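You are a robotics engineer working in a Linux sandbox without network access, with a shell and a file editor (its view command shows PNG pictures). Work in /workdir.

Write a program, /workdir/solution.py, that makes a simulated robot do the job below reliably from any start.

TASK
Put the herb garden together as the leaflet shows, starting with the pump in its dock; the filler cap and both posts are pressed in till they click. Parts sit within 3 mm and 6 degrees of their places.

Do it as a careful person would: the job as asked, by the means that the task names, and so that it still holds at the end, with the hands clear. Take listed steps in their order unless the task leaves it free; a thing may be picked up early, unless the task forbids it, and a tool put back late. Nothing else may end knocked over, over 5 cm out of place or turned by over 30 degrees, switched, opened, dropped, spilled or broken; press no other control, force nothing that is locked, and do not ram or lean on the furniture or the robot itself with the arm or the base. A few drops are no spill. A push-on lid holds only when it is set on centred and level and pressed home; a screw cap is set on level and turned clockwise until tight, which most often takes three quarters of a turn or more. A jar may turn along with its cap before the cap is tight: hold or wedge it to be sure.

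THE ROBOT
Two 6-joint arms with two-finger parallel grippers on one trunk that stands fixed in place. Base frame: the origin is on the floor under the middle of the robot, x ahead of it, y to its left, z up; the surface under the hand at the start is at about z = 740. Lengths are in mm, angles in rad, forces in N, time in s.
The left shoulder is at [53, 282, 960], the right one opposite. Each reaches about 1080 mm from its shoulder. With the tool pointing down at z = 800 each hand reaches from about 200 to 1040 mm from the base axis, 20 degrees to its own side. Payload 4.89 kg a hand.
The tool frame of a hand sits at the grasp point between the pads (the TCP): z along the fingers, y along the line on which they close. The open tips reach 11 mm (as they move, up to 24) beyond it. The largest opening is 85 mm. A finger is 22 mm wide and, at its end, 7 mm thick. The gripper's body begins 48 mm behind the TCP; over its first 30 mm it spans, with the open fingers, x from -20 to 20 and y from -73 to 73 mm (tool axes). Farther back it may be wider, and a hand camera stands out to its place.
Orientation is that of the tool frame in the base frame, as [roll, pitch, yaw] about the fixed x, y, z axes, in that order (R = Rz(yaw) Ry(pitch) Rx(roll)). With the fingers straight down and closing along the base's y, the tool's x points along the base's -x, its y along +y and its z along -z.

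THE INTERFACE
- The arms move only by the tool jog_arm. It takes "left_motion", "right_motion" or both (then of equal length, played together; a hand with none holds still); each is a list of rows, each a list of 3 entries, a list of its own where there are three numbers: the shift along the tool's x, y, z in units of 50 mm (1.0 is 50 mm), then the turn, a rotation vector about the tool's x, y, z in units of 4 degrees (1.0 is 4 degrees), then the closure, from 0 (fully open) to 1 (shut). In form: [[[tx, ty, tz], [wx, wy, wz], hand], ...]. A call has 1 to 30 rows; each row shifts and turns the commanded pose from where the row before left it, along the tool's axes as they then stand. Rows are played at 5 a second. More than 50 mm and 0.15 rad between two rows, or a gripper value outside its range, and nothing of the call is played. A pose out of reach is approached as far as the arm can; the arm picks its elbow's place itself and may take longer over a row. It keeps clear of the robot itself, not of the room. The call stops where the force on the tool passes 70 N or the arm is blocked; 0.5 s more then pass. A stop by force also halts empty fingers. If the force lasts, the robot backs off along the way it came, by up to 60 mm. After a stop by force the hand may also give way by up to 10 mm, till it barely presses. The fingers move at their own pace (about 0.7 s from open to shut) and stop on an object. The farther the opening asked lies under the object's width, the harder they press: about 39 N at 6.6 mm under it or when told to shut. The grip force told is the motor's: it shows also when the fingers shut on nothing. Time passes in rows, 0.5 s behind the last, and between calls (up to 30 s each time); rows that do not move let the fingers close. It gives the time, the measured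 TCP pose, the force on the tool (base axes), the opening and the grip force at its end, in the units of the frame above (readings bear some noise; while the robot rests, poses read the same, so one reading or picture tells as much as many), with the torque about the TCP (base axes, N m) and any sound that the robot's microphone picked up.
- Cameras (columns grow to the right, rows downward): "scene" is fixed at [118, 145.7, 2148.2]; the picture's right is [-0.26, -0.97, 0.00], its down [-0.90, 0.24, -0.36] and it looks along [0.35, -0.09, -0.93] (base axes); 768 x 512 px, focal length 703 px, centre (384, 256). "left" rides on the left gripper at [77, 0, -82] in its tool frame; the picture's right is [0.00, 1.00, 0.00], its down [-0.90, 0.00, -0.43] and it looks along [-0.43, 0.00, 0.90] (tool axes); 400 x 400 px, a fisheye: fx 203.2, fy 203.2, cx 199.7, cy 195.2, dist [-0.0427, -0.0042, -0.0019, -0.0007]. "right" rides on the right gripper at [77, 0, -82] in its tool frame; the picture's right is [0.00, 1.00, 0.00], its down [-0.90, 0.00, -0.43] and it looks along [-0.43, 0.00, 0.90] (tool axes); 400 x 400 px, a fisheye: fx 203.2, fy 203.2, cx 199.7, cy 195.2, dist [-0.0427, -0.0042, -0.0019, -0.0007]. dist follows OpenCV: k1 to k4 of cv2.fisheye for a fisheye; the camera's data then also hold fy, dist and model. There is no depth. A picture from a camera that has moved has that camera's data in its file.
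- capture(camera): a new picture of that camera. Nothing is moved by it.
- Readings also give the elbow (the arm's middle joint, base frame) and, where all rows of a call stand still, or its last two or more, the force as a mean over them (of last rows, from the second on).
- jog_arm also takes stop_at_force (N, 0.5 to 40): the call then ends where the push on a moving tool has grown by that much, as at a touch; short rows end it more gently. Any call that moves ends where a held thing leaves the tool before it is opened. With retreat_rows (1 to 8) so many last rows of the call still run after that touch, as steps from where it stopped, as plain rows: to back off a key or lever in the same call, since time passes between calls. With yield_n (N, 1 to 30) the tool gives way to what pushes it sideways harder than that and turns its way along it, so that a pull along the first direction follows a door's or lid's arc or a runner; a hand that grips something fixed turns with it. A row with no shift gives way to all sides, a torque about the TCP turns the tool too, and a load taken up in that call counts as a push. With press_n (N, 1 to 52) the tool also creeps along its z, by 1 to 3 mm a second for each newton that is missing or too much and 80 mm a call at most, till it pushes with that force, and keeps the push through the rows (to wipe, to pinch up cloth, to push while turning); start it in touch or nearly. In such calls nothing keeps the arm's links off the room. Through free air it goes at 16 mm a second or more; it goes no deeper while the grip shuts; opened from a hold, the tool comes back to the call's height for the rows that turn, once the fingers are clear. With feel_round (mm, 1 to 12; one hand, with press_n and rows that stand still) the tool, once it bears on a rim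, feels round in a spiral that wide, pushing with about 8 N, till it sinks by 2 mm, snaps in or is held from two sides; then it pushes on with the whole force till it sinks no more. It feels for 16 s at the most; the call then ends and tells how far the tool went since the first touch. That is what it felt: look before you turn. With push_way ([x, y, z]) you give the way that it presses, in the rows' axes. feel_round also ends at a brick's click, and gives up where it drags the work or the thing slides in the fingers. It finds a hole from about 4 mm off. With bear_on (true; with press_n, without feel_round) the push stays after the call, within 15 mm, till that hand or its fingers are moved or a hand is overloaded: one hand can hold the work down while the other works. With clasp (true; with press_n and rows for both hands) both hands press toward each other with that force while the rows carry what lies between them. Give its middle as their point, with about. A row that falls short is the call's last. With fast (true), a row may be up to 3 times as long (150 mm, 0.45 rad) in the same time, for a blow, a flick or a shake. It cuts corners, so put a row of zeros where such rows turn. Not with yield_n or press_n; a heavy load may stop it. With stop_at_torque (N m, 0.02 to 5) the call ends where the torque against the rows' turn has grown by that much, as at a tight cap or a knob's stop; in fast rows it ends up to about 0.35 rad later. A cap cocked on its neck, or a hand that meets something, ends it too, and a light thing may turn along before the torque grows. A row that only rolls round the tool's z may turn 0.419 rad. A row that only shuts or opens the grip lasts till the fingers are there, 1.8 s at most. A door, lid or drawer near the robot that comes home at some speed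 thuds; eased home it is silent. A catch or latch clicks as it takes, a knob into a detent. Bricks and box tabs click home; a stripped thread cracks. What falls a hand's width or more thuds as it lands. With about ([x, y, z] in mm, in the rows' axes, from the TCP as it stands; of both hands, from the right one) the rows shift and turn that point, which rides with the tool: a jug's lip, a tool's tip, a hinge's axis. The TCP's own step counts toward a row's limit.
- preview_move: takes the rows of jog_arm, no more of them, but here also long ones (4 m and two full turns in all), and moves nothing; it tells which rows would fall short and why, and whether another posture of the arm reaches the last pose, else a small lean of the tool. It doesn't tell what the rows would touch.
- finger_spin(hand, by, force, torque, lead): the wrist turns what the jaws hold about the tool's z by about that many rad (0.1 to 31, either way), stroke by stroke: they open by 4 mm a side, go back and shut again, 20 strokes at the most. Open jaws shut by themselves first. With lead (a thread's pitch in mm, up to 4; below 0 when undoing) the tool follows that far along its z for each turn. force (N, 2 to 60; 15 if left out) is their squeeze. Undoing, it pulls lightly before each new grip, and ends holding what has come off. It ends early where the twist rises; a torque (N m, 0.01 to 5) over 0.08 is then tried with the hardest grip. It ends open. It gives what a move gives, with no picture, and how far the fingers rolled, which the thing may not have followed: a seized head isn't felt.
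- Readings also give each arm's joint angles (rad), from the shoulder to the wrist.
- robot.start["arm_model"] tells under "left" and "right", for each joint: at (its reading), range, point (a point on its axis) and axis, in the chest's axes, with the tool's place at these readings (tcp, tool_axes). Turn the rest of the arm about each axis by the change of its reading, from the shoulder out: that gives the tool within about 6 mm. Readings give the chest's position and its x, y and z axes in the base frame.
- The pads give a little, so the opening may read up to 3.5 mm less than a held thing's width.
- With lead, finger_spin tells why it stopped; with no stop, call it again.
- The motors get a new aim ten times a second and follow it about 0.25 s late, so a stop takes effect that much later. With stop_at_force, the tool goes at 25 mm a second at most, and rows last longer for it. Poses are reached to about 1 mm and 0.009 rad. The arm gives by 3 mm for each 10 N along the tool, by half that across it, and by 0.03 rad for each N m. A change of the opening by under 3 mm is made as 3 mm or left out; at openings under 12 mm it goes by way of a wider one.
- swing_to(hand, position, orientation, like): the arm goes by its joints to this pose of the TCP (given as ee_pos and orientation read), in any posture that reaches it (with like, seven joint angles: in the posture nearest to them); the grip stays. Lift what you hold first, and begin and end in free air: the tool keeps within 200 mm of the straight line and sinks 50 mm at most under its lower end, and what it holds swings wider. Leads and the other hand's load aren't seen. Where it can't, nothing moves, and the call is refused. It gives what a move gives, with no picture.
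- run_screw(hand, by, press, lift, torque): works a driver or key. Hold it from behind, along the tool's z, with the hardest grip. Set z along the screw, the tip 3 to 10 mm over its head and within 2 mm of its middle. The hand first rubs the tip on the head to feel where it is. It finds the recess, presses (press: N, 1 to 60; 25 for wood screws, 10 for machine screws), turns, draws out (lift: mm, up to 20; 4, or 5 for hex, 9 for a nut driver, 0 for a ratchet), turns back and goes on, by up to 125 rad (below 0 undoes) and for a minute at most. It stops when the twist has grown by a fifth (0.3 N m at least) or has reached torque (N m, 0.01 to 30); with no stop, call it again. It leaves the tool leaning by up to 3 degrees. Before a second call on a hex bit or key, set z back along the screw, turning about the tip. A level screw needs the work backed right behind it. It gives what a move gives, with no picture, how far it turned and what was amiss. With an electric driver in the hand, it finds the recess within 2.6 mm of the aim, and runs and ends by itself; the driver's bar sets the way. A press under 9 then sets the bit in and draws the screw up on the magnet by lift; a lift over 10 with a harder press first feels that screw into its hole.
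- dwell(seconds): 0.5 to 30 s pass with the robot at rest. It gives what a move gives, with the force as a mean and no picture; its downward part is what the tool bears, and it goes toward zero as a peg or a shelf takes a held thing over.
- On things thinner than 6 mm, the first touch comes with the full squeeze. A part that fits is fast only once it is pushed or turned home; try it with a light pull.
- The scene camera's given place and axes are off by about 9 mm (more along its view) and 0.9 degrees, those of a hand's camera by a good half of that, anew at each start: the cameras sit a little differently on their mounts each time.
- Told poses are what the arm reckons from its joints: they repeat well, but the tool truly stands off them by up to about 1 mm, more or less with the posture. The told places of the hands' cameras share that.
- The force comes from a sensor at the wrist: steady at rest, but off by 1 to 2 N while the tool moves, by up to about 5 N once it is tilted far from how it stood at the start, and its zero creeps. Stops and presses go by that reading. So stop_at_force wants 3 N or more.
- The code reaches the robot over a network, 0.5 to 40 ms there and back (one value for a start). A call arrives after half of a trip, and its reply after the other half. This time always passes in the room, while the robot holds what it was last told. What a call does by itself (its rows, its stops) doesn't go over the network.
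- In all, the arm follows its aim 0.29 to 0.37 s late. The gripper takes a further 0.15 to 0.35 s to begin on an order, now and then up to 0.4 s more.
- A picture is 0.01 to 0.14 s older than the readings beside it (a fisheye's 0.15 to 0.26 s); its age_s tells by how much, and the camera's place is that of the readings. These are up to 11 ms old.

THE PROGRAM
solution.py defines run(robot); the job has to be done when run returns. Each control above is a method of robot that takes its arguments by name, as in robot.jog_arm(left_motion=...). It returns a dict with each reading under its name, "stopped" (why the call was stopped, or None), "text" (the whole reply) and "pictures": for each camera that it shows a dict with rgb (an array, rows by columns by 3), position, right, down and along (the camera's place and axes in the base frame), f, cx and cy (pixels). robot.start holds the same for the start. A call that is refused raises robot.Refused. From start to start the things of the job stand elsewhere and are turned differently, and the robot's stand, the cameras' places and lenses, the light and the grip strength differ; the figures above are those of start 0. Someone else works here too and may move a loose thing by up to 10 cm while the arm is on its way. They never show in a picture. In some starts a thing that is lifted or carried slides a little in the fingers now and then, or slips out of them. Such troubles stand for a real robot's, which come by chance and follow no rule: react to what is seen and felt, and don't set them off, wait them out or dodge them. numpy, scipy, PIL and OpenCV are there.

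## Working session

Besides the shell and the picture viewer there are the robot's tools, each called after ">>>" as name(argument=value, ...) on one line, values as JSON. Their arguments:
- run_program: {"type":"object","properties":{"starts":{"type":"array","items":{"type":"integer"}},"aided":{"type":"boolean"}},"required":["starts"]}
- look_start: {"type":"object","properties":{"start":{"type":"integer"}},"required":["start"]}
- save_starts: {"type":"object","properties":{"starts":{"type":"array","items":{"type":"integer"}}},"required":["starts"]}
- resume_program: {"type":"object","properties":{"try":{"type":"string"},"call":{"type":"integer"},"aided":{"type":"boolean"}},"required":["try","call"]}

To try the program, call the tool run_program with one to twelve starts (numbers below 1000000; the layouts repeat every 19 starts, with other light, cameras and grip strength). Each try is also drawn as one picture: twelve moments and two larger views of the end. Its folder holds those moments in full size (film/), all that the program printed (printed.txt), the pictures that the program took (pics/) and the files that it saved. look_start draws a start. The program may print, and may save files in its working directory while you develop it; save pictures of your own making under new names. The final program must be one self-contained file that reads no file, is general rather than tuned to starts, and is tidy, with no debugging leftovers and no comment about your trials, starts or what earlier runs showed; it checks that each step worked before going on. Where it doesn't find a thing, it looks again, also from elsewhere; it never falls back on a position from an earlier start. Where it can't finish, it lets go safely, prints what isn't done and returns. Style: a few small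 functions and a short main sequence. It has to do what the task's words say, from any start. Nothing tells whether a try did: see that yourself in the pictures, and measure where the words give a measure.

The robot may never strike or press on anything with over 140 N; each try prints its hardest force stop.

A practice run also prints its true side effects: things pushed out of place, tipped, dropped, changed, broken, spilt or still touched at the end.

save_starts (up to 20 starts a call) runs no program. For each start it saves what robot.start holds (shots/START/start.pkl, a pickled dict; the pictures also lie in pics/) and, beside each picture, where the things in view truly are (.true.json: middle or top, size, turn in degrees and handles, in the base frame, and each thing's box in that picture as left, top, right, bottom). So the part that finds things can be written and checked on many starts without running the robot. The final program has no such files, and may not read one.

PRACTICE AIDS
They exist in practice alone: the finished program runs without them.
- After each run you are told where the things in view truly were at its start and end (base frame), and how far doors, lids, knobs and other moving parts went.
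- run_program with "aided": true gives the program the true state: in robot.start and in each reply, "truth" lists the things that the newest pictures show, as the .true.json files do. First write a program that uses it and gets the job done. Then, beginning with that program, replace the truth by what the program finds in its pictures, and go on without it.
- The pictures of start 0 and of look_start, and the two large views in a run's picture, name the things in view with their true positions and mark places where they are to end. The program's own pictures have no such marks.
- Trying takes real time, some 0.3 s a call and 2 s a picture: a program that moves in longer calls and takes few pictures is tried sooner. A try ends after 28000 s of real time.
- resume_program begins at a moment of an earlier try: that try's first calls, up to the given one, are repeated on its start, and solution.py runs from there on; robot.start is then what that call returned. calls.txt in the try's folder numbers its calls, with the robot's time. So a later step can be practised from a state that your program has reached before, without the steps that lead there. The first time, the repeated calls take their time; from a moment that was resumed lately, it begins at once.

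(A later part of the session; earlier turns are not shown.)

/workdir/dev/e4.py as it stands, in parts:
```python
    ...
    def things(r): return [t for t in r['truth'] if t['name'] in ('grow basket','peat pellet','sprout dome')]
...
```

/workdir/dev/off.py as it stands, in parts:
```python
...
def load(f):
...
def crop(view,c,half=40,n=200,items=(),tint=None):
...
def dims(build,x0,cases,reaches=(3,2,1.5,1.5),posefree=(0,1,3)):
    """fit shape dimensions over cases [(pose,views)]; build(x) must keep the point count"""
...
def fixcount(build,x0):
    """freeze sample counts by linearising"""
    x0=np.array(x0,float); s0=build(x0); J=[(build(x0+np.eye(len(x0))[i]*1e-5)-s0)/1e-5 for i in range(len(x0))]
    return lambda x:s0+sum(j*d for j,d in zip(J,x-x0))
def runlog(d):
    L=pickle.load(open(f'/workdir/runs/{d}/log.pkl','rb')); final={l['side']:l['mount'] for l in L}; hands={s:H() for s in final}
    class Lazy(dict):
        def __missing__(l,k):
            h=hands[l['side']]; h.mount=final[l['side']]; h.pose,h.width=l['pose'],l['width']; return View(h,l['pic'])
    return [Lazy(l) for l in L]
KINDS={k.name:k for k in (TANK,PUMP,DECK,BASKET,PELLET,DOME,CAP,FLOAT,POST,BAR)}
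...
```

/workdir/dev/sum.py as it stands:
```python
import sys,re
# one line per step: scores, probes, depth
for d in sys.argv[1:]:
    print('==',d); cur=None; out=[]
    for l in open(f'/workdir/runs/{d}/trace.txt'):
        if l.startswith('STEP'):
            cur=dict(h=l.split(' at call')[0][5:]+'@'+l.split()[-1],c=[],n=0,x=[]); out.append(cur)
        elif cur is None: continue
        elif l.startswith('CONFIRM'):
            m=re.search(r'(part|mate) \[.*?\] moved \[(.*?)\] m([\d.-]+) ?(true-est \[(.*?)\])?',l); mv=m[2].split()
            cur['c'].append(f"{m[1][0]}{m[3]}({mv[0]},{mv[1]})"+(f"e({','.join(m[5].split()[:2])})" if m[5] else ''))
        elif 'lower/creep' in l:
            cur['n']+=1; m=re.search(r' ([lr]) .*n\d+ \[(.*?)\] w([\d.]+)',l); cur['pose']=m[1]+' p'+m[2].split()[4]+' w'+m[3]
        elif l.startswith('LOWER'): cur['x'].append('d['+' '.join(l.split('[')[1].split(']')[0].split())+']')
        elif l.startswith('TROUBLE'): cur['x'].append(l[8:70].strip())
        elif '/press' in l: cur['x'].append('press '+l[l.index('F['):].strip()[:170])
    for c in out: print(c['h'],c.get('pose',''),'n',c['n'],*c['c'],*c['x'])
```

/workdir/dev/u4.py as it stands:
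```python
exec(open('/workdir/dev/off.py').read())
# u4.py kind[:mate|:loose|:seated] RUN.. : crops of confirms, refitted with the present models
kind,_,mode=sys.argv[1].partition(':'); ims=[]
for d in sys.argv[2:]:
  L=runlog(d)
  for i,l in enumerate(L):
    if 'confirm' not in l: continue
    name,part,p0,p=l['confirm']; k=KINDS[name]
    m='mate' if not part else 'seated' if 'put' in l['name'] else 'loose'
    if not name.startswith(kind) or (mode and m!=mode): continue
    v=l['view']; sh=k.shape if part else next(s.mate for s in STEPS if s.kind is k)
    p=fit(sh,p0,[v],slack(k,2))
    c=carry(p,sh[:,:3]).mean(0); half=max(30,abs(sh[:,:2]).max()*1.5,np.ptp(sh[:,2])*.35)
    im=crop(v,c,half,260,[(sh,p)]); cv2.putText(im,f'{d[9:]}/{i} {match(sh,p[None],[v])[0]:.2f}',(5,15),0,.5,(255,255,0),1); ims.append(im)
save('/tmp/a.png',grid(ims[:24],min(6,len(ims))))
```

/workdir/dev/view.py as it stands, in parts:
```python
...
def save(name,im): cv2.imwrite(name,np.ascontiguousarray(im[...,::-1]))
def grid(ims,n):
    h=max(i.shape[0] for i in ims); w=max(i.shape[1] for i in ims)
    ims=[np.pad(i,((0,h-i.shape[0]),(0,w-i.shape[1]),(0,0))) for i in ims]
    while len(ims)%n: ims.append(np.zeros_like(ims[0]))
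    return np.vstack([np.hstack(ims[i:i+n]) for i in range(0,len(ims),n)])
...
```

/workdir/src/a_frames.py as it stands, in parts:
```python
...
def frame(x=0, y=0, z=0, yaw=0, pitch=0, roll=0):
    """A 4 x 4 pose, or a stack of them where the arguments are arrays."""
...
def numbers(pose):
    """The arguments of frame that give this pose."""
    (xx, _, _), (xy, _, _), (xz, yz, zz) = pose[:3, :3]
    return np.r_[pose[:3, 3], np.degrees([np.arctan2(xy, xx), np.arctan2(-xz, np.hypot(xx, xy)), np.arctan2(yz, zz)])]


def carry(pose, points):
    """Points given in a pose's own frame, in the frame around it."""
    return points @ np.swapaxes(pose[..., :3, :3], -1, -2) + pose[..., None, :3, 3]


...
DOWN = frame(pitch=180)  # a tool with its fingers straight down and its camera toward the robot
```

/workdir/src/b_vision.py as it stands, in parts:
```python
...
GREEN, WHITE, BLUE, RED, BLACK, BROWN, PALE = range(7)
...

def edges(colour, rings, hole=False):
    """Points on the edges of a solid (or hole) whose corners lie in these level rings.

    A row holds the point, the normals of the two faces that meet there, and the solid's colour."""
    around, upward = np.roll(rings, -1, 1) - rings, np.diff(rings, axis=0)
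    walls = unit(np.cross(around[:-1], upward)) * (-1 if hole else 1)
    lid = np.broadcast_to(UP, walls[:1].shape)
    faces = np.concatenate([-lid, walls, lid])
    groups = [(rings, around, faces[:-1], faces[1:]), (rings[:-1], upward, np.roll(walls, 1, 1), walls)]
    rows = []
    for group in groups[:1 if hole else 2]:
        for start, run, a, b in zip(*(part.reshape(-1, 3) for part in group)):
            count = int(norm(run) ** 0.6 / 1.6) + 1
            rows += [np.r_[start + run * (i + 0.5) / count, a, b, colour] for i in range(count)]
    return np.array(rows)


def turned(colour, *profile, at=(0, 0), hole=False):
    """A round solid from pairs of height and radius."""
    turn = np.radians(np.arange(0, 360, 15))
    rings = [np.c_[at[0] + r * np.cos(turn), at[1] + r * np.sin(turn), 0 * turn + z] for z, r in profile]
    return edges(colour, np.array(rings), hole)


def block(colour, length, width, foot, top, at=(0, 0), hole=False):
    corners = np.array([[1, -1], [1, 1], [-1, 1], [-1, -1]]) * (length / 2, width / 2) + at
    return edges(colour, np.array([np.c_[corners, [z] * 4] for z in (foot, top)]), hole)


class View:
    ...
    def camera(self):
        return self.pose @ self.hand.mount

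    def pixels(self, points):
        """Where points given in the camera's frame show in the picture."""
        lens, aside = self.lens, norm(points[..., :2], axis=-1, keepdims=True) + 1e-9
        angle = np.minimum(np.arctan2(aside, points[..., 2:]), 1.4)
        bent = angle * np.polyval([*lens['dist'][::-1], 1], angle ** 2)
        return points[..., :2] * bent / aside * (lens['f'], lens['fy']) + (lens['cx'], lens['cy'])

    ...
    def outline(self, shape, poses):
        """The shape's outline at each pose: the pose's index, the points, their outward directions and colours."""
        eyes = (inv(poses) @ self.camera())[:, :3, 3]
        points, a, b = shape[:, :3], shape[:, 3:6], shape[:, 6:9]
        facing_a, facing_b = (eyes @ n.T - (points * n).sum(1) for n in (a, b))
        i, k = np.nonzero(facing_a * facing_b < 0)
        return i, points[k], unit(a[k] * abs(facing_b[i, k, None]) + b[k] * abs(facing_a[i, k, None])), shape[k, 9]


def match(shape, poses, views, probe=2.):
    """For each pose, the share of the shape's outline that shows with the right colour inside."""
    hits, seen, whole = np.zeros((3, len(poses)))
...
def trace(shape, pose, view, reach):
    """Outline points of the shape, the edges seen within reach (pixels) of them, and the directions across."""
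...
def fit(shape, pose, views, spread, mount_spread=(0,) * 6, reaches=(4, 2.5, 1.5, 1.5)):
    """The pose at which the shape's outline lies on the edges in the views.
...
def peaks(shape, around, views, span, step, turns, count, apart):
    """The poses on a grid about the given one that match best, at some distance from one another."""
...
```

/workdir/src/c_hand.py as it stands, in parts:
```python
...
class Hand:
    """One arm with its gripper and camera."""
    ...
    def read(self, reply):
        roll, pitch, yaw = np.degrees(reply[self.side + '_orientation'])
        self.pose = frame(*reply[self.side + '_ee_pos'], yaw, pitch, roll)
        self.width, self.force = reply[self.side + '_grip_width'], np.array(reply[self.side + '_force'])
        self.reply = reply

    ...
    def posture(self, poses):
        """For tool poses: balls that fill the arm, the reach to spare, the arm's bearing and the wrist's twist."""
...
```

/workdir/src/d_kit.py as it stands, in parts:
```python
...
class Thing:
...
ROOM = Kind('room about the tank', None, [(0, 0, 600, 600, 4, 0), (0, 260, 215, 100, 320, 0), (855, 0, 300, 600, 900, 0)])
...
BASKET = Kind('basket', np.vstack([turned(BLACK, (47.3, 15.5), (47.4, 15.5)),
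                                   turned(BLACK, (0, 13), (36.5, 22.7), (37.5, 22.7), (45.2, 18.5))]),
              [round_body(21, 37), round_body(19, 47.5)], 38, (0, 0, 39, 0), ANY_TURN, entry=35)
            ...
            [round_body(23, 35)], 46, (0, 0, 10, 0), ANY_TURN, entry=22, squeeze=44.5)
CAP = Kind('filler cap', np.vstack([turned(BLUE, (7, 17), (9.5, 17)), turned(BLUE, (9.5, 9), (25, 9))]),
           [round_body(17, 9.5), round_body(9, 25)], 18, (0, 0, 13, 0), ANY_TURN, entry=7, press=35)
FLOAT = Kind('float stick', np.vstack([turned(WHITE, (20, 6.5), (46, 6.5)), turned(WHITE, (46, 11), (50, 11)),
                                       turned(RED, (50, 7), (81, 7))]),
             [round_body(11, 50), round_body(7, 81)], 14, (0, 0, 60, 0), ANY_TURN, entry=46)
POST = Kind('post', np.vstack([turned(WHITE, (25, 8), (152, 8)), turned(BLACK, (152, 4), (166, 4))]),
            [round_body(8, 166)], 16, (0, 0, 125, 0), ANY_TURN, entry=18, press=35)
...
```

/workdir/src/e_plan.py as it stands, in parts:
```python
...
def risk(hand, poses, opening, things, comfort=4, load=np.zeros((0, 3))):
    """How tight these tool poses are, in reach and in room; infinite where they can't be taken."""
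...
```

View /tmp/a.png

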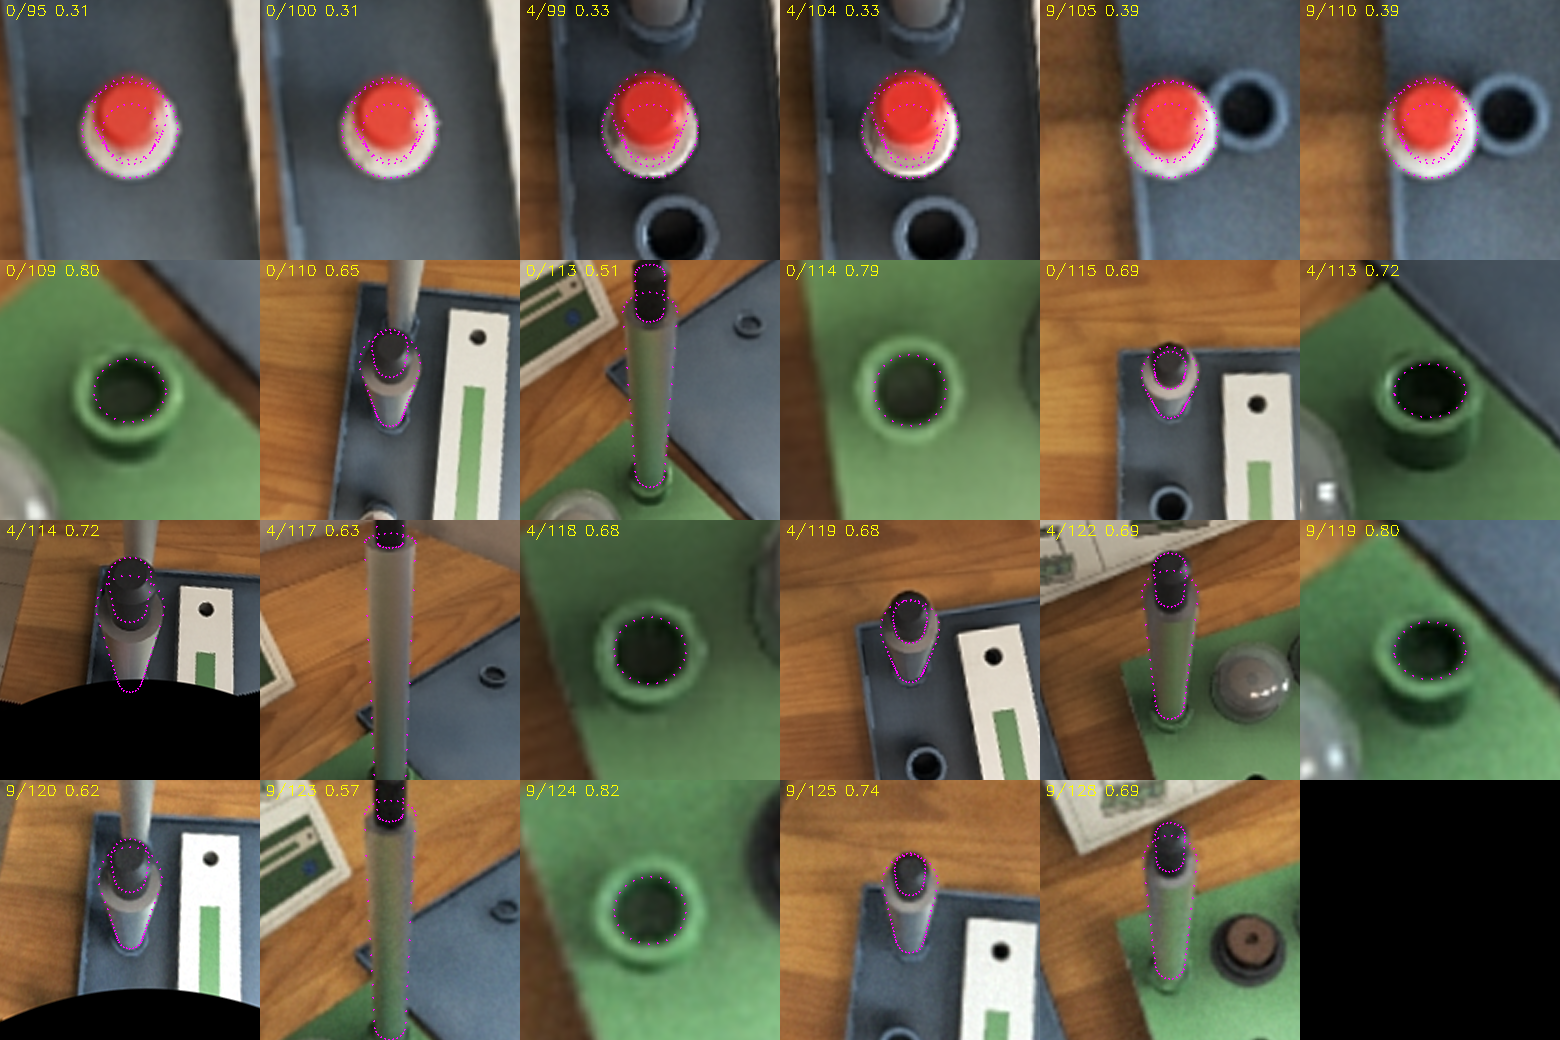

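```bash
cd /workdir && python dev/sum.py 012_start0 | cut -c1-170; sed -n '/STEP 6 /,/STEP 7 /p;/STEP 9 /,/STEP 10 /p' runs/012_start0/trace.txt | grep "lower\|CONFIRM\|grip" | cut -c1-200
```

```text
== 012_start0
0 pump@32 l p-10.2 w40.0 n 1 m0.81(-0.6,-0.3) p0.70(0.1,-0.6)e(0.7,0.3) p0.73(0.1,-0.4)e(0.3,-0.7) d[0.2 0.3 2.5]
1 deck@51 l p0.1 w11.8 n 1 m0.86(0.5,1.2) p0.87(0.1,-0.2)e(-0.2,0.2) p0.83(0.5,-0.2)e(-0.8,-0.4) d[0.6 0.3 -0.]
2 basket@77 r p-10.1 w36.6 n 1 m0.97(-0.,-0.) p0.96(0.4,0.7)e(0.4,-0.1) p0.90(0.6,-0.2)e(-0.4,-0.2) d[0.1 -0. 0.1]
3 basket@94 r p-0. w37.4 n 1 m0.95(0.1,-0.2) p0.96(0.2,0.4)e(0.5,-0.5) p0.91(-0.2,-0.6)e(-0.5,0.4) d[-0.2 -0.2 0.1]
4 basket@111 r p0.2 w38.1 n 1 m0.95(0.1,-0.2) p0.93(0.1,0.2)e(0.2,0.1) p0.94(0.3,0.5)e(0.1,-0.7) d[0.5 0.3 -0.2]
5 basket@128 r p-0. w36.6 n 1 m0.95(0.3,0.) p0.89(-0.,0.2)e(0.1,-0.6) p0.92(0.1,-0.1)e(0.3,0.7) d[0.2 -0.1 0.2]
6 pellet@145 r p-9.7 w26.6 n 1 m0.85(1.1,1.) p0.99(0.7,0.5)e(0.4,0.3) p0.81(1.4,-0.6)e(-0.3,0.1) d[1.2 0.2 0.4]
7 pellet@162 r p0.2 w26.6 n 1 m0.86(0.2,-0.) p1.00(0.3,0.3)e(0.6,-0.2) p0.79(0.8,0.4)e(0.4,0.2) d[0.5 0.5 0.7]
8 pellet@179 r p0.1 w26.3 n 1 m0.88(0.7,-0.) p1.00(0.,0.4)e(-0.1,0.4) p0.91(-0.4,0.2)e(0.3,-0.6) d[0.1 0.2 0.6]
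9 pellet@196 r p-10. w26.6 n 1 m0.83(0.7,0.4) p0.97(-1.4,0.6)e(0.5,0.) p0.96(0.4,1.6)e(0.6,-0.4) d[0.9 1.5 0.5]
10 dome@213 r p-9.9 w45.1 n 1 m0.82(0.5,0.9) p0.91(0.8,-0.6)e(-0.3,1.3) p0.69(-0.2,-1.)e(-1.,-1.3) d[-1. -0.4 -8.]
11 dome@230 r p-20.2 w44.4 n 1 m0.75(0.6,0.2) p0.94(0.5,-0.3)e(-0.,0.9) p0.70(0.6,-0.)e(-1.7,-0.5) d[-0.6 0.2 -6.2]
12 dome@247 r p19.8 w44.4 n 1 m0.85(0.5,0.4) p0.91(0.1,-0.3)e(0.6,1.7) p0.46(-0.1,-0.1)e(-0.9,-1.6) d[-1. -0.8 -8.2]
13 dome@264 r p-19.6 w44.4 n 1 m0.76(1.,1.) p0.89(0.,0.5)e(-1.3,0.6) p0.56(1.6,0.6)e(-1.9,-1.) d[-0.2 -0.2 -7.5]
14 filler cap@281 l p-9.9 w17.8 n 1 m0.95(1.5,1.) p0.54(-0.1,0.) p0.60(-0.3,0.)e(-0.4,-0.6) d[-0.7 0.1 1.2] press F[-7.1  5.9 32.5] HELD [ 710.7 -112.5  804. ] true-est [
15 float stick@300  n 0 m0.92(0.2,0.8) p0.31(0.,-0.1)e(0.1,0.) install the float stick is not where it was
15 float stick@312  n 0 m0.94(0.2,0.8) p0.31(-0.1,-0.3)e(-0.1,0.) install the float stick is not where it was
15 float stick@324  n 0 m0.93(0.3,0.8) p0.31(0.4,0.4)e(-0.3,-0.3) install the float stick is not where it was
16 post@336 l p-20.1 w15.9 n 1 m0.80(1.7,0.1) p0.65(1.5,0.7) p0.51(-0.2,1.2) d[0.5 0.5 2.2] press F[-4.9  1.4 33.1] HELD [ 771.2 -149.2  812.7] -   KEY heard=snap
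17 post@354  n 0 m0.79(-0.1,1.2) p0.69(0.4,-0.3) install the left arm was stopped: stopped in row 10 (left hand
17 post@378  n 0
CONFIRM pellet mate [768.9  71.4 777.  -90.2] moved [1.1 1.  0.  0. ] m0.85 
CONFIRM pellet part [ 596.6 -336.3  744.     0. ] moved [0.7 0.5 0.  0. ] m0.99 true-est [0.4 0.3 0. ] tilt 0
  #152 t300 r install/take/grip n1 [ 594.7 -335.9  813.6   -9.9   -9.9    0.1] w26.6 F[ 0.  -0.8  0.9]   
  #157 t307 r put/lower/move n3 [768.6  69.5 898.8  59.8  -9.7   0. ] w26.6 F[0.3 0.2 0.5] HELD [769.4  71.  829.2] true-est [ 0.5 -0.1 -0.2] tilt 1  
  #158 t313 r put/lower/creep n30 [769.3  70.2 850.   59.8  -9.7   0. ] w26.6 F[0.2 0.  1.3] HELD [770.1  71.7 780.4] true-est [-0.2 -0.8 -0.4] tilt 1 STOP touch 
  #159 t314 r install/put/grip n1 [769.3  70.2 849.9  59.8  -9.7   0. ] w37.4 F[0.  0.2 0.3]   
CONFIRM pellet part [770.3  70.9 780.   69.8] moved [ 1.4 -0.6  0.   0. ] m0.81 true-est [-0.3  0.1  0. ] tilt 0
CONFIRM pellet mate [768.  -97.2 777.  -90.2] moved [0.7 0.4 0.  0. ] m0.83 
CONFIRM pellet part [ 840.5 -372.   744.     0. ] moved [-1.4  0.6  0.   0. ] m0.97 true-est [0.5 0.  0. ] tilt 0
  #203 t390 r install/take/grip n1 [ 838.2 -371.6  813.   -20.1  -10.    -0. ] w26.6 F[0.1 0.  0.9]   
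  #208 t396 r put/lower/move n3 [766.4 -99.6 899.4  59.7 -10.    0.1] w26.6 F[0.4 0.  0.4] HELD [767.5 -97.5 830.4] true-est [0.5 0.6 0.6] tilt 0  
  #209 t402 r put/lower/creep n29 [767.8 -97.7 849.5  59.7 -10.    0.1] w26.6 F[-0.2  0.3  2.8] HELD [768.9 -95.6 780.5] true-est [0.1 0.7 0.5] tilt 0 STOP touch 
  #210 t403 r install/put/grip n1 [767.7 -97.7 849.5  59.7 -10.    0.1] w37.4 F[-0.1  0.1  1.1]   
CONFIRM pellet part [768.4 -95.6 780.   79.8] moved [0.4 1.6 0.  0. ] m0.96 true-est [ 0.6 -0.4  0. ] tilt 0
```

```bash
cd /workdir
tail -32 runs/012_start3/trace.txt | grep -v "\^\|~" | cut -c1-150 | tail -22; cat > dev/u10.py <<'E'
exec(open('/workdir/dev/off.py').read())
for d in ('012_start0','012_start4','012_start9'):
    L=runlog(d); T={t[0]:t[1] for t in L[15]['things']}
    for side,c in (('left',T['deck']@frame(0,55)),('right',frame(*(T['tank'][:2,3]+(-20,-330)),744))):
        vs=[l['view'] for l in L[:15] if l['side']==side and 'survey' in l['name']]
        from view import plane
        ims=[]
        for v in vs:
            a=(np.arange(300)-149.5)*1.6; P=np.stack(np.broadcast_arrays(c[0,3]-a[:,None],c[1,3]-a[None],748.),-1)
            m=v.pixels(carry(inv(v.camera()),P)).astype(np.float32); ims.append(cv2.remap(v.lens['rgb'],m[...,0],m[...,1],cv2.INTER_LINEAR))
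        globals().setdefault('A',[]).append(np.median(ims,0).astype(np.uint8))
save('/tmp/a.png',grid(A[::2]+A[1::2],3))
E
python dev/u10.py
```

```text
Traceback (most recent call last):
  File "solution.py", line 783, in run
    try: _run(robot)
  File "solution.py", line 686, in run
    bench.find_bases()
  File "solution.py", line 773, in _fb
    if t==0: return fb(s)
  File "solution.py", line 582, in find_bases
    self.calibrate(self.right, tank, 890)
  File "solution.py", line 747, in _g
    try: r=f(s,*a,**k)
  File "solution.py", line 556, in calibrate
    views = [self.look_from(hand, *spot, height, yaw) for spot, yaw in zip(spots[::-1], yaws)]
  File "solution.py", line 549, in look_from
    self.travel(hand, poses[np.argmax(risk(hand, poses, 85, self.things, 10) < 12)])
  File "solution.py", line 543, in travel
    hand.move(*route(hand, stops[0], self.things), *stops)
  File "solution.py", line 491, in route
    raise Trouble(f'the {hand.side} hand has no free way')
<run_path>.Trouble: the right hand has no free way

real 35.940438985824585 cpu 12.121529305
```

View /tmp/a.png

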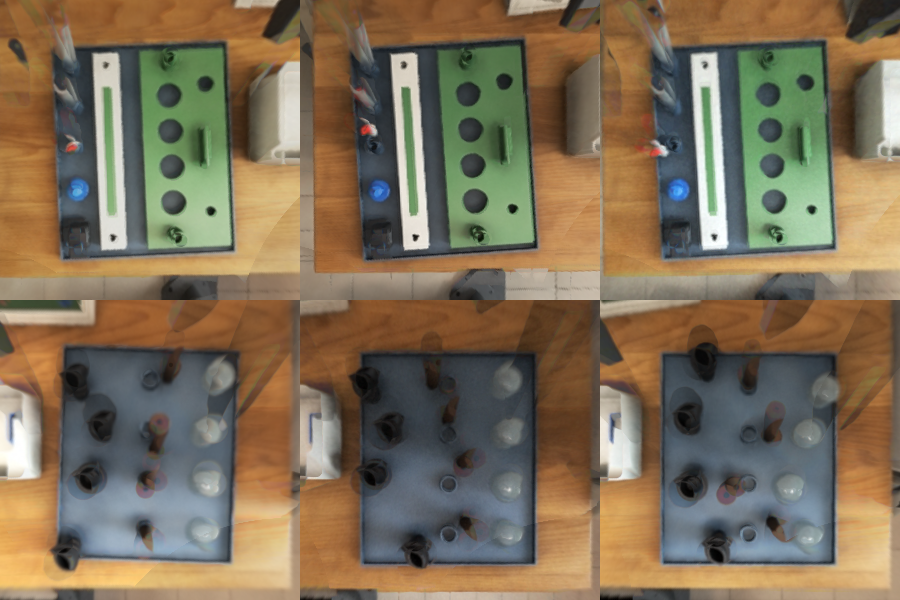

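```bash
cd /workdir && cat > dev/u11.py <<'E'
exec(open('/workdir/dev/off.py').read())
cases=[];meta=[]
sh=block(BLUE,336,280,0,10)
for d in ('012_start0','012_start4','012_start9'):
    L=runlog(d); T={t[0]:t[1] for t in L[15]['things']}
    for side,c in (('left',T['deck']@frame(0,60,-4)),('right',frame(*(T['tank'][:2,3]+(-35,-335)),740))):
        vs=[l['view'] for l in L if l['side']==side and ('survey' in l['name'] or 'calib' in l['name'] and side=='left')][:7]
        p=peaks(sh,c,vs,(40,40),6,np.arange(-6,7,2),1,1)[0]; p=fit(sh,p,vs,(5,5,0,2,0,0),reaches=(6,4,2,1.5)); cases.append((p,vs))
        print(d,side,numbers(p)[:4],'rel',numbers(inv(c)@p)[:4],match(sh,p[None],vs),[(t[0],numbers(inv(p)@t[1])[:2].round(0).tolist()) for t in L[15]['things'] if t[0] in ('post','float stick') and side=='left'])
b=lambda x:block(BLUE,x[0],x[1],0,x[2]); x0=[336,280,10.1]
dims(fixcount(b,x0),x0,cases)
L=runlog('012_start0'); p=cases[0][0]; q=cases[1][0]
M=runlog('012_start9'); r=cases[5][0]
ims=[crop(L[i]['view'],(p@frame(70,110,10))[:3,3],75,400) for i in (117,119)]+[crop(M[i]['view'],(r@frame(0,0,5))[:3,3],75,400) for i in (71,84)]
save('/tmp/a.png',grid(ims,4))
E
python dev/u11.py; grep "^  #1[5-8]" runs/012_start3/trace.txt | cut -c1-120; cat > /tmp/r.py <<'E'
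exec(open('/workdir/dev/off.py').read())
import types
L=runlog('012_start3'); things=[Thing(KINDS.get(n,ROOM),p,l) for n,p,l in L[-1]['things']]
st=pickle.load(open('/workdir/shots/3/start.pkl','rb')); h=Hand(types.SimpleNamespace(start=st),'right'); h.aim=h.rest
tank=things[0]; print(numbers(tank.pose))
spot=(tank.pose@frame(60))[:2,3]; poses=frame(*np.linspace((*spot,890),h.rest[:3,3],30).T,-90)@DOWN
r=risk(h,poses,85,things,10); print(r[:8]); t=poses[np.argmax(r<12)]
path=np.array(h.path([frame(z=1060-t[2,3])@t,t],15)); print(risk(h,path,85,things,10)); print(h.posture(path)[3])
E
python /tmp/r.py
```

```text
012_start0 left [697.67 313.55 740.     2.48] rel [-1.7   4.69  0.    0.08] [0.7] [('float stick', [11.0, 107.0]), ('post', [135.0, 107.0]), ('post', [75.0, 107.0])]
012_start0 right [ 715.86 -339.99  740.     -2.01] rel [ 6.07  8.68  0.   -2.01] [0.69] []
012_start4 left [740.44 242.06 740.     3.82] rel [-0.32  4.64  0.    0.03] [0.68] [('float stick', [37.0, 112.0]), ('post', [136.0, 108.0]), ('post', [76.0, 107.0])]
012_start4 right [ 758.24 -441.58  740.      0.09] rel [-1.3   7.39  0.    0.09] [0.6] []
012_start9 left [746.44 271.56 740.     3.16] rel [0.06 4.65 0.   0.12] [0.71] [('float stick', [5.0, 128.0]), ('post', [76.0, 107.0]), ('post', [135.0, 107.0])]
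012_start9 right [ 758.48 -390.78  740.     -0.11] rel [-1.21  7.15  0.   -0.11] [0.74] []
dims [340.33 280.43  11.06] median 0.2 2277
  #15 pic 6
  #16 t34 l look_from/travel/move n15 [ 773.2  461.  1009.8  -24.9    0.2    0.1] w85.2 F[-0.1  0.4  0. ]   
  #17 pic 7
  #18 t47 l look_from/travel/move n15 [ 399.3  290.5 1059.4   -0.2   -0.3    0.2] w85.2 F[ 0.1  0.2 -0.3]   
[746.3   86.31 740.   -89.74  -0.     0.  ]
[1.32 1.19 1.11 1.08 1.05 1.04 1.03 1.03]
[  inf   inf 16.45 13.6  14.69 10.88  7.33  4.97  7.16  7.28  5.31  3.45  3.26  4.46  4.59  3.59  2.37  1.59  1.13  0.87  0.74  0.68  0.67  0.7   0.75  0.83  0.96  1.16  1.49  2.1   3.22  5.34  4.23
  3.43  2.85  2.43  2.12  1.89  1.72  1.59  1.49  1.41  1.36  1.32]
[  -3.77   -8.1   -12.33  -16.46  -20.51  -24.49  -28.39  -32.23  -36.    -39.73  -43.4   -47.03  -50.62  -54.16  -57.67  -61.15  -64.6   -68.01  -71.4   -74.76  -78.1   -81.42  -84.71  -87.99
  -91.25  -94.49  -97.71 -100.92 -104.11 -107.29 -110.45 -113.61 -113.61 -113.61 -113.61 -113.61 -113.61 -113.61 -113.61 -113.61 -113.61 -113.61 -113.61 -113.61]
```

View /tmp/a.png

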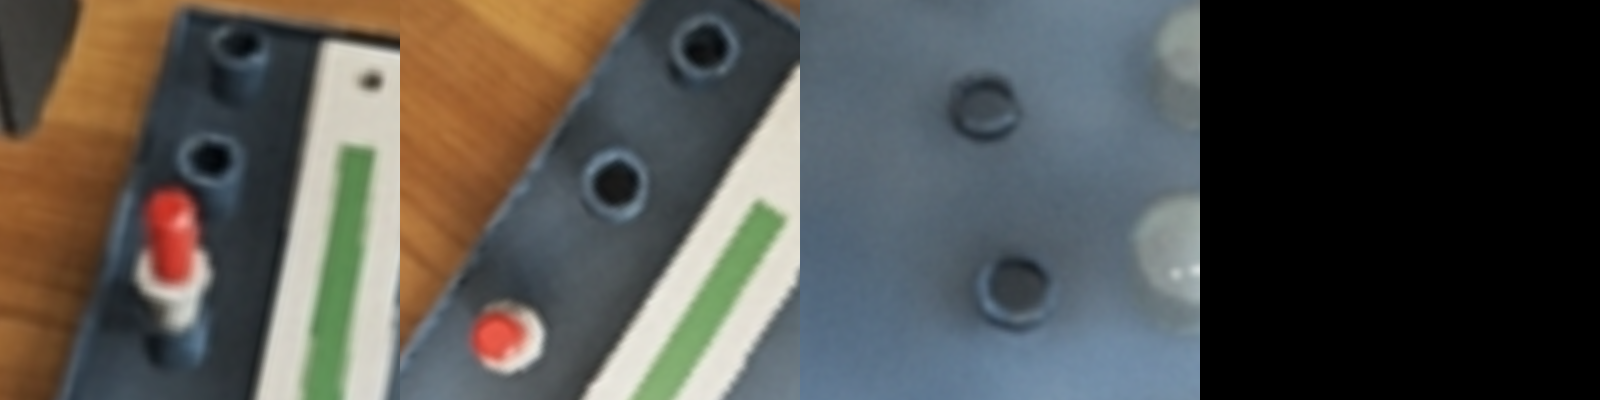

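```bash
cd /workdir && python - <<'E'
p='src/b_vision.py'; s=open(p).read()
s=s.replace('''def edges(colour, rings, hole=False):
    """Points on the edges of a solid (or hole) whose corners lie in these level rings.

    A row holds the point, the normals of the two faces that meet there, and the solid's colour."""''','''def edges(colour, rings, hole, screen=(0, 0)):
    """Points on the edges of a solid (or hole) whose corners lie in these level rings.

    A row holds the point, the normals of the two faces that meet there, the solid's colour,
    and the height and radius of a disc that may screen it from view."""''')
s=s.replace("a, b, colour] for i","a, b, colour, screen] for i")
s=s.replace("def turned(colour, *profile, at=(0, 0), hole=False):","def turned(colour, *profile, at=(0, 0), hole=False, screen=(0, 0)):").replace("return edges(colour, np.array(rings), hole)","return edges(colour, np.array(rings), hole, screen)")
s=s.replace('''        i, k = np.nonzero(facing_a * facing_b < 0)
''','''        i, k = np.nonzero(facing_a * facing_b < 0)
        sight = eyes[i] - points[k]
        share = (shape[k, 10] - points[k, 2]) / sight[:, 2]
        shows = (share <= 0) | (norm(points[k, :2] + share[:, None] * sight[:, :2], axis=1) >= shape[k, 11])
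        i, k = i[shows], k[shows]
''')
open(p,'w').write(s)
p='src/d_kit.py'; s=open(p).read()
s=s.replace("""                                   turned(BLACK, (0, 13), (36.5, 22.7), (37.5, 22.7), (45.2, 18.5))])""","""                                   turned(BLACK, (36.5, 22.7), (37.5, 22.7), (45.2, 18.5), screen=(37, 0)),
                                   turned(BLACK, (0, 13), (33, 17.5), screen=(37, 22.7))])""".replace(", screen=(37, 0)",""))
s=s.replace("turned(BLUE, (7, 17), (9.5, 17)), turned(BLUE, (9.5, 9), (25, 9))","turned(BLUE, (7, 17), (9.5, 17), screen=(25, 9)), turned(BLUE, (9.5, 9), (25, 9))")
s=s.replace("turned(WHITE, (20, 6.5), (46, 6.5)), turned(WHITE, (46, 11), (50, 11)),","turned(WHITE, (0, 6.5), (44, 6.5), screen=(48, 11.5)), turned(WHITE, (46, 11), (50, 11), screen=(75, 8)),")
s=s.replace("turned(RED, (50, 7), (81, 7))","turned(RED, (50, 7), (81, 7), screen=(48, 11))")
s=s.replace("turned(WHITE, (25, 8), (152, 8)), turned(BLACK, (152, 4), (166, 4))","turned(WHITE, (0, 8), (152, 8), screen=(162, 5)), turned(BLACK, (152, 4.5), (166, 4.5), screen=(150, 8))")
open(p,'w').write(s)
E
cat > dev/u12.py <<'E'
exec(open('/workdir/dev/off.py').read())
for d in sys.argv[1:]:
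    L=runlog(d); print(d)
    for a,b in zip(L,L[1:]):
        if not(a['held'] and b['held']): continue
        k=KINDS[a['held'][0]]; out=[]; N=[]
        for l in (a,b):
            v=l['view']; p0=l['pose']@l['held'][1]
            # shape in tool axes about its middle
            mid=p0@frame(z=k.shape[:,2].mean()); F=l['pose'].copy(); F[:3,3]=mid[:3,3]
            sh=k.shape.copy()
            res=least=None
            def pose(x): return F@frame(x[0],0,x[1],0,x[2],0)@inv(F)@p0
            x=np.zeros(4)
            for reach in (6,4,2.5,1.5,1.5):
                P,Fo,A=trace(k.shape,pose(x),v,reach)
                x=least_squares(lambda x:np.r_[x/(1,3,1,.4)*.5,((v.pixels(carry(inv(v.camera())@pose(x),P))-Fo)*A).sum(1)+x[3]],x,loss='cauchy',f_scale=.25*reach).x
            N.append(x[:3]); out.append(f'{x[:3].round(1)} m{match(k.shape,p0[None],[v])[0]:.2f}>{match(k.shape,pose(x)[None],[v])[0]:.2f}')
        print(' ',k.name[:6].ljust(6),*out,'diff',(N[1]-N[0]).round(1))
E
python dev/u12.py 012_start0 012_start4 012_start9 | sed 's/  */ /g'
```

```text
012_start0
 pump [ 0.2 -0.3 -1. ] m0.93>0.93 [-1.3 3.6 0.4] m0.45>0.65 diff [-1.5 3.9 1.4]
 deck [-0.3 -0.3 -0.6] m0.87>0.87 [-0.5 -0.1 -0.4] m0.73>0.73 diff [-0.2 0.2 0.2]
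 basket [-1.5 2.2 0. ] m0.76>0.77 [-0.2 0.3 0.2] m0.63>0.63 diff [ 1.3 -1.9 0.2]
 basket [ 0.4 -0.1 -0.6] m0.85>0.86 [-0.1 0.1 -1.3] m0.71>0.72 diff [-0.6 0.2 -0.6]
 basket [ 0.3 -0.4 -0.8] m0.85>0.87 [-0.1 0.2 -0.9] m0.88>0.89 diff [-0.4 0.7 -0. ]
 basket [-2.4 4.1 0.1] m0.77>0.79 [-3.2 3.8 0.1] m0.64>0.66 diff [-0.7 -0.2 -0.1]
 pellet [-0.1 -1.3 -8.1] m0.59>0.89 [-0.1 -0.1 -0.3] m0.80>0.81 diff [0.1 1.1 7.8]
 pellet [-0.1 -1.5 -6.6] m0.63>0.78 [ 0. -0.4 -0. ] m0.81>0.82 diff [0.2 1.1 6.6]
 pellet [-0.1 -0.2 -1.9] m0.86>0.87 [-0.1 -0.6 -2. ] m0.66>0.66 diff [ 0.1 -0.4 -0.1]
 pellet [ 0.3 -2.8 -0.3] m0.54>0.75 [-0.2 -1.4 -0.2] m0.83>0.84 diff [-0.5 1.4 0.1]
 dome [ 0.2 1.4 -3.3] m0.75>0.73 [ 2.5 -0. 0.1] m0.74>0.83 diff [ 2.3 -1.4 3.4]
 dome [-0.2 1.2 -1.1] m0.88>0.87 [ 2.7 -0.6 -2.5] m0.90>0.90 diff [ 2.9 -1.7 -1.4]
 dome [-0.3 0.1 -4.9] m0.88>0.91 [ 0.3 -1.1 0.8] m0.70>0.71 diff [ 0.6 -1.3 5.6]
 dome [-0.5 0.8 -2.2] m0.87>0.88 [ 2.1 -0.6 -2.1] m0.83>0.84 diff [ 2.5 -1.4 0. ]
 filler [ 1.4 -0.8 0.3] m0.62>0.61 [ 0. -0. -0.] m0.26>0.26 diff [-1.4 0.8 -0.3]
 post [-0.3 -1. -7.2] m0.43>0.66 [ 0.2 -0.6 -0.4] m0.45>0.43 diff [0.5 0.4 6.8]
012_start4
 pump [-13.1 14.1 8.7] m0.92>0.89 [-3. 3.4 1.6] m0.78>0.77 diff [ 10.2 -10.8 -7.1]
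 pump [ 0.2 -0.3 -1.2] m0.94>0.95 [ -1.1 -0.5 -20.8] m0.82>0.91 diff [ -1.2 -0.2 -19.6]
 deck [ 0.5 0.8 -0.2] m0.85>0.85 [-0.2 -0.1 -0.4] m0.77>0.77 diff [-0.7 -0.9 -0.2]
 basket [-0.1 -0. -0.8] m0.85>0.85 [-0.4 0.1 -0.9] m0.86>0.85 diff [-0.3 0.1 -0.1]
 basket [-2.6 3.9 -0.1] m0.76>0.81 [ 0.1 -0.1 -0.9] m0.76>0.75 diff [ 2.7 -4. -0.8]
 basket [-0.9 1.3 -0.5] m0.84>0.84 [-0.2 0.1 -0.9] m0.88>0.88 diff [ 0.8 -1.3 -0.5]
 basket [-3.4 3.8 -0.2] m0.75>0.75 [-1.1 0.4 -2.5] m0.69>0.74 diff [ 2.3 -3.4 -2.2]
 pellet [-0.1 -1.2 -3. ] m0.81>0.83 [ 1.8 -4. -0.3] m0.70>0.74 diff [ 1.9 -2.8 2.7]
 pellet [-0. -0.6 -2.5] m0.86>0.87 [-0.2 -0.1 0. ] m0.63>0.63 diff [-0.1 0.4 2.5]
 pellet [-0.8 -0.6 -0.6] m0.66>0.75 [-0.1 -1.3 -2.4] m0.47>0.50 diff [ 0.6 -0.7 -1.8]
 pellet [ 0.2 -2.4 -0.2] m0.42>0.55 [-0.2 -1.4 -0.1] m0.52>0.59 diff [-0.5 0.9 0.1]
 dome [-0.3 0.8 -2.5] m0.70>0.69 [ 2.2 -1. 0.7] m0.83>0.85 diff [ 2.5 -1.8 3.2]
 dome [-0.3 1.5 -1.6] m0.75>0.74 [ 3.3 -1.3 0.7] m0.61>0.71 diff [ 3.6 -2.8 2.3]
 dome [-0.1 1.5 -3.7] m0.72>0.71 [ 3.2 -1.5 1.2] m0.67>0.81 diff [ 3.3 -2.9 4.9]
 dome [-0.6 1.3 -2.1] m0.67>0.67 [0.1 1.6 1.6] m0.72>0.78 diff [0.7 0.2 3.7]
 filler [-0.1 2. 2.7] m0.36>0.39 [ 0.4 0.6 -0.1] m0.25>0.26 diff [ 0.5 -1.4 -2.8]
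 post [ 3.7 -3.3 -10.6] m0.50>0.59 [ 6.4 -3.3 -4.7] m0.48>0.61 diff [ 2.7 -0. 5.9]
 post [-0.1 -2.8 -3.9] m0.45>0.60 [-0.1 -1.1 -0.6] m0.64>0.63 diff [-0. 1.7 3.2]
 light [-0.9 2.2 -0.2] m0.68>0.72 [-1. 2.1 -0.2] m0.59>0.64 diff [-0.1 -0.1 -0. ]
012_start9
 pump [-17.2 21. 10.5] m0.92>0.87 [-0.8 -0. 0.7] m0.77>0.80 diff [ 16.5 -21. -9.9]
 pump [-0.2 -0.8 -0.5] m0.94>0.95 [-3.5 3.2 -1.6] m0.86>0.90 diff [-3.3 3.9 -1. ]
 deck [-0.3 2.1 -1.5] m0.89>0.85 [-0.4 0.5 -0.7] m0.75>0.76 diff [-0.1 -1.5 0.7]
 basket [ 0.5 -0.4 -0.6] m0.83>0.83 [ 0. -0.7 1.3] m0.72>0.72 diff [-0.5 -0.3 1.9]
 basket [-0. 0.4 -0.7] m0.87>0.87 [ 0.3 -0.6 -0.7] m0.69>0.70 diff [ 0.4 -1. 0. ]
 basket [ 0.3 0.3 -0.3] m0.91>0.91 [-0. 0.1 -0.4] m0.81>0.82 diff [-0.3 -0.2 -0.1]
 basket [ 0.2 -0.5 -0.6] m0.90>0.90 [-0.6 0.5 -0.6] m0.62>0.63 diff [-0.8 1. -0. ]
 pellet [ 0. -0.5 -2.4] m0.90>0.89 [-0.2 -0.8 -0.4] m0.60>0.60 diff [-0.2 -0.2 2.1]
 pellet [-0.4 -0.7 -0.6] m0.87>0.87 [-0.6 -0.6 -5.1] m0.59>0.62 diff [-0.2 0.1 -4.5]
 pellet [-0. -0.8 -3.8] m0.80>0.77 [-0.2 -0.3 -0.6] m0.55>0.55 diff [-0.2 0.5 3.1]
 pellet [ 0. -0.1 -1.8] m0.88>0.88 [ 0. 0.6 -1.4] m0.71>0.72 diff [0. 0.7 0.4]
 dome [ 0.4 0.7 -2.9] m0.72>0.71 [1.2 0.5 1.1] m0.16>0.13 diff [ 0.9 -0.2 3.9]
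 dome [-1.8 3.2 -2.4] m0.78>0.79 [ 1.6 -0.7 2.1] m0.87>0.89 diff [ 3.4 -3.9 4.5]
 dome [ 0.2 1.4 -3.3] m0.76>0.79 [ 2.4 -0.9 2.1] m0.71>0.88 diff [ 2.1 -2.3 5.4]
 dome [-0.5 2. -0.9] m0.86>0.84 [ 2.9 -2. 0.9] m0.73>0.83 diff [ 3.4 -4.1 1.8]
 filler [ 0.9 0.4 -0.1] m0.78>0.80 [-0.3 0.3 -0.1] m0.19>0.19 diff [-1.3 -0.1 -0. ]
 post [ 7.6 -7.8 -5.8] m0.53>0.62 [-0.1 4.9 -0.3] m0.47>0.57 diff [-7.8 12.7 5.4]
 post [ 0.2 -1.9 -4.2] m0.54>0.74 [ 0.4 0.8 -0.1] m0.55>0.54 diff [0.2 2.7 4. ]
 light [-0.7 2.5 -0.5] m0.74>0.77 [-0.8 2.6 -0.6] m0.72>0.75 diff [-0.1 0. -0.1]
```

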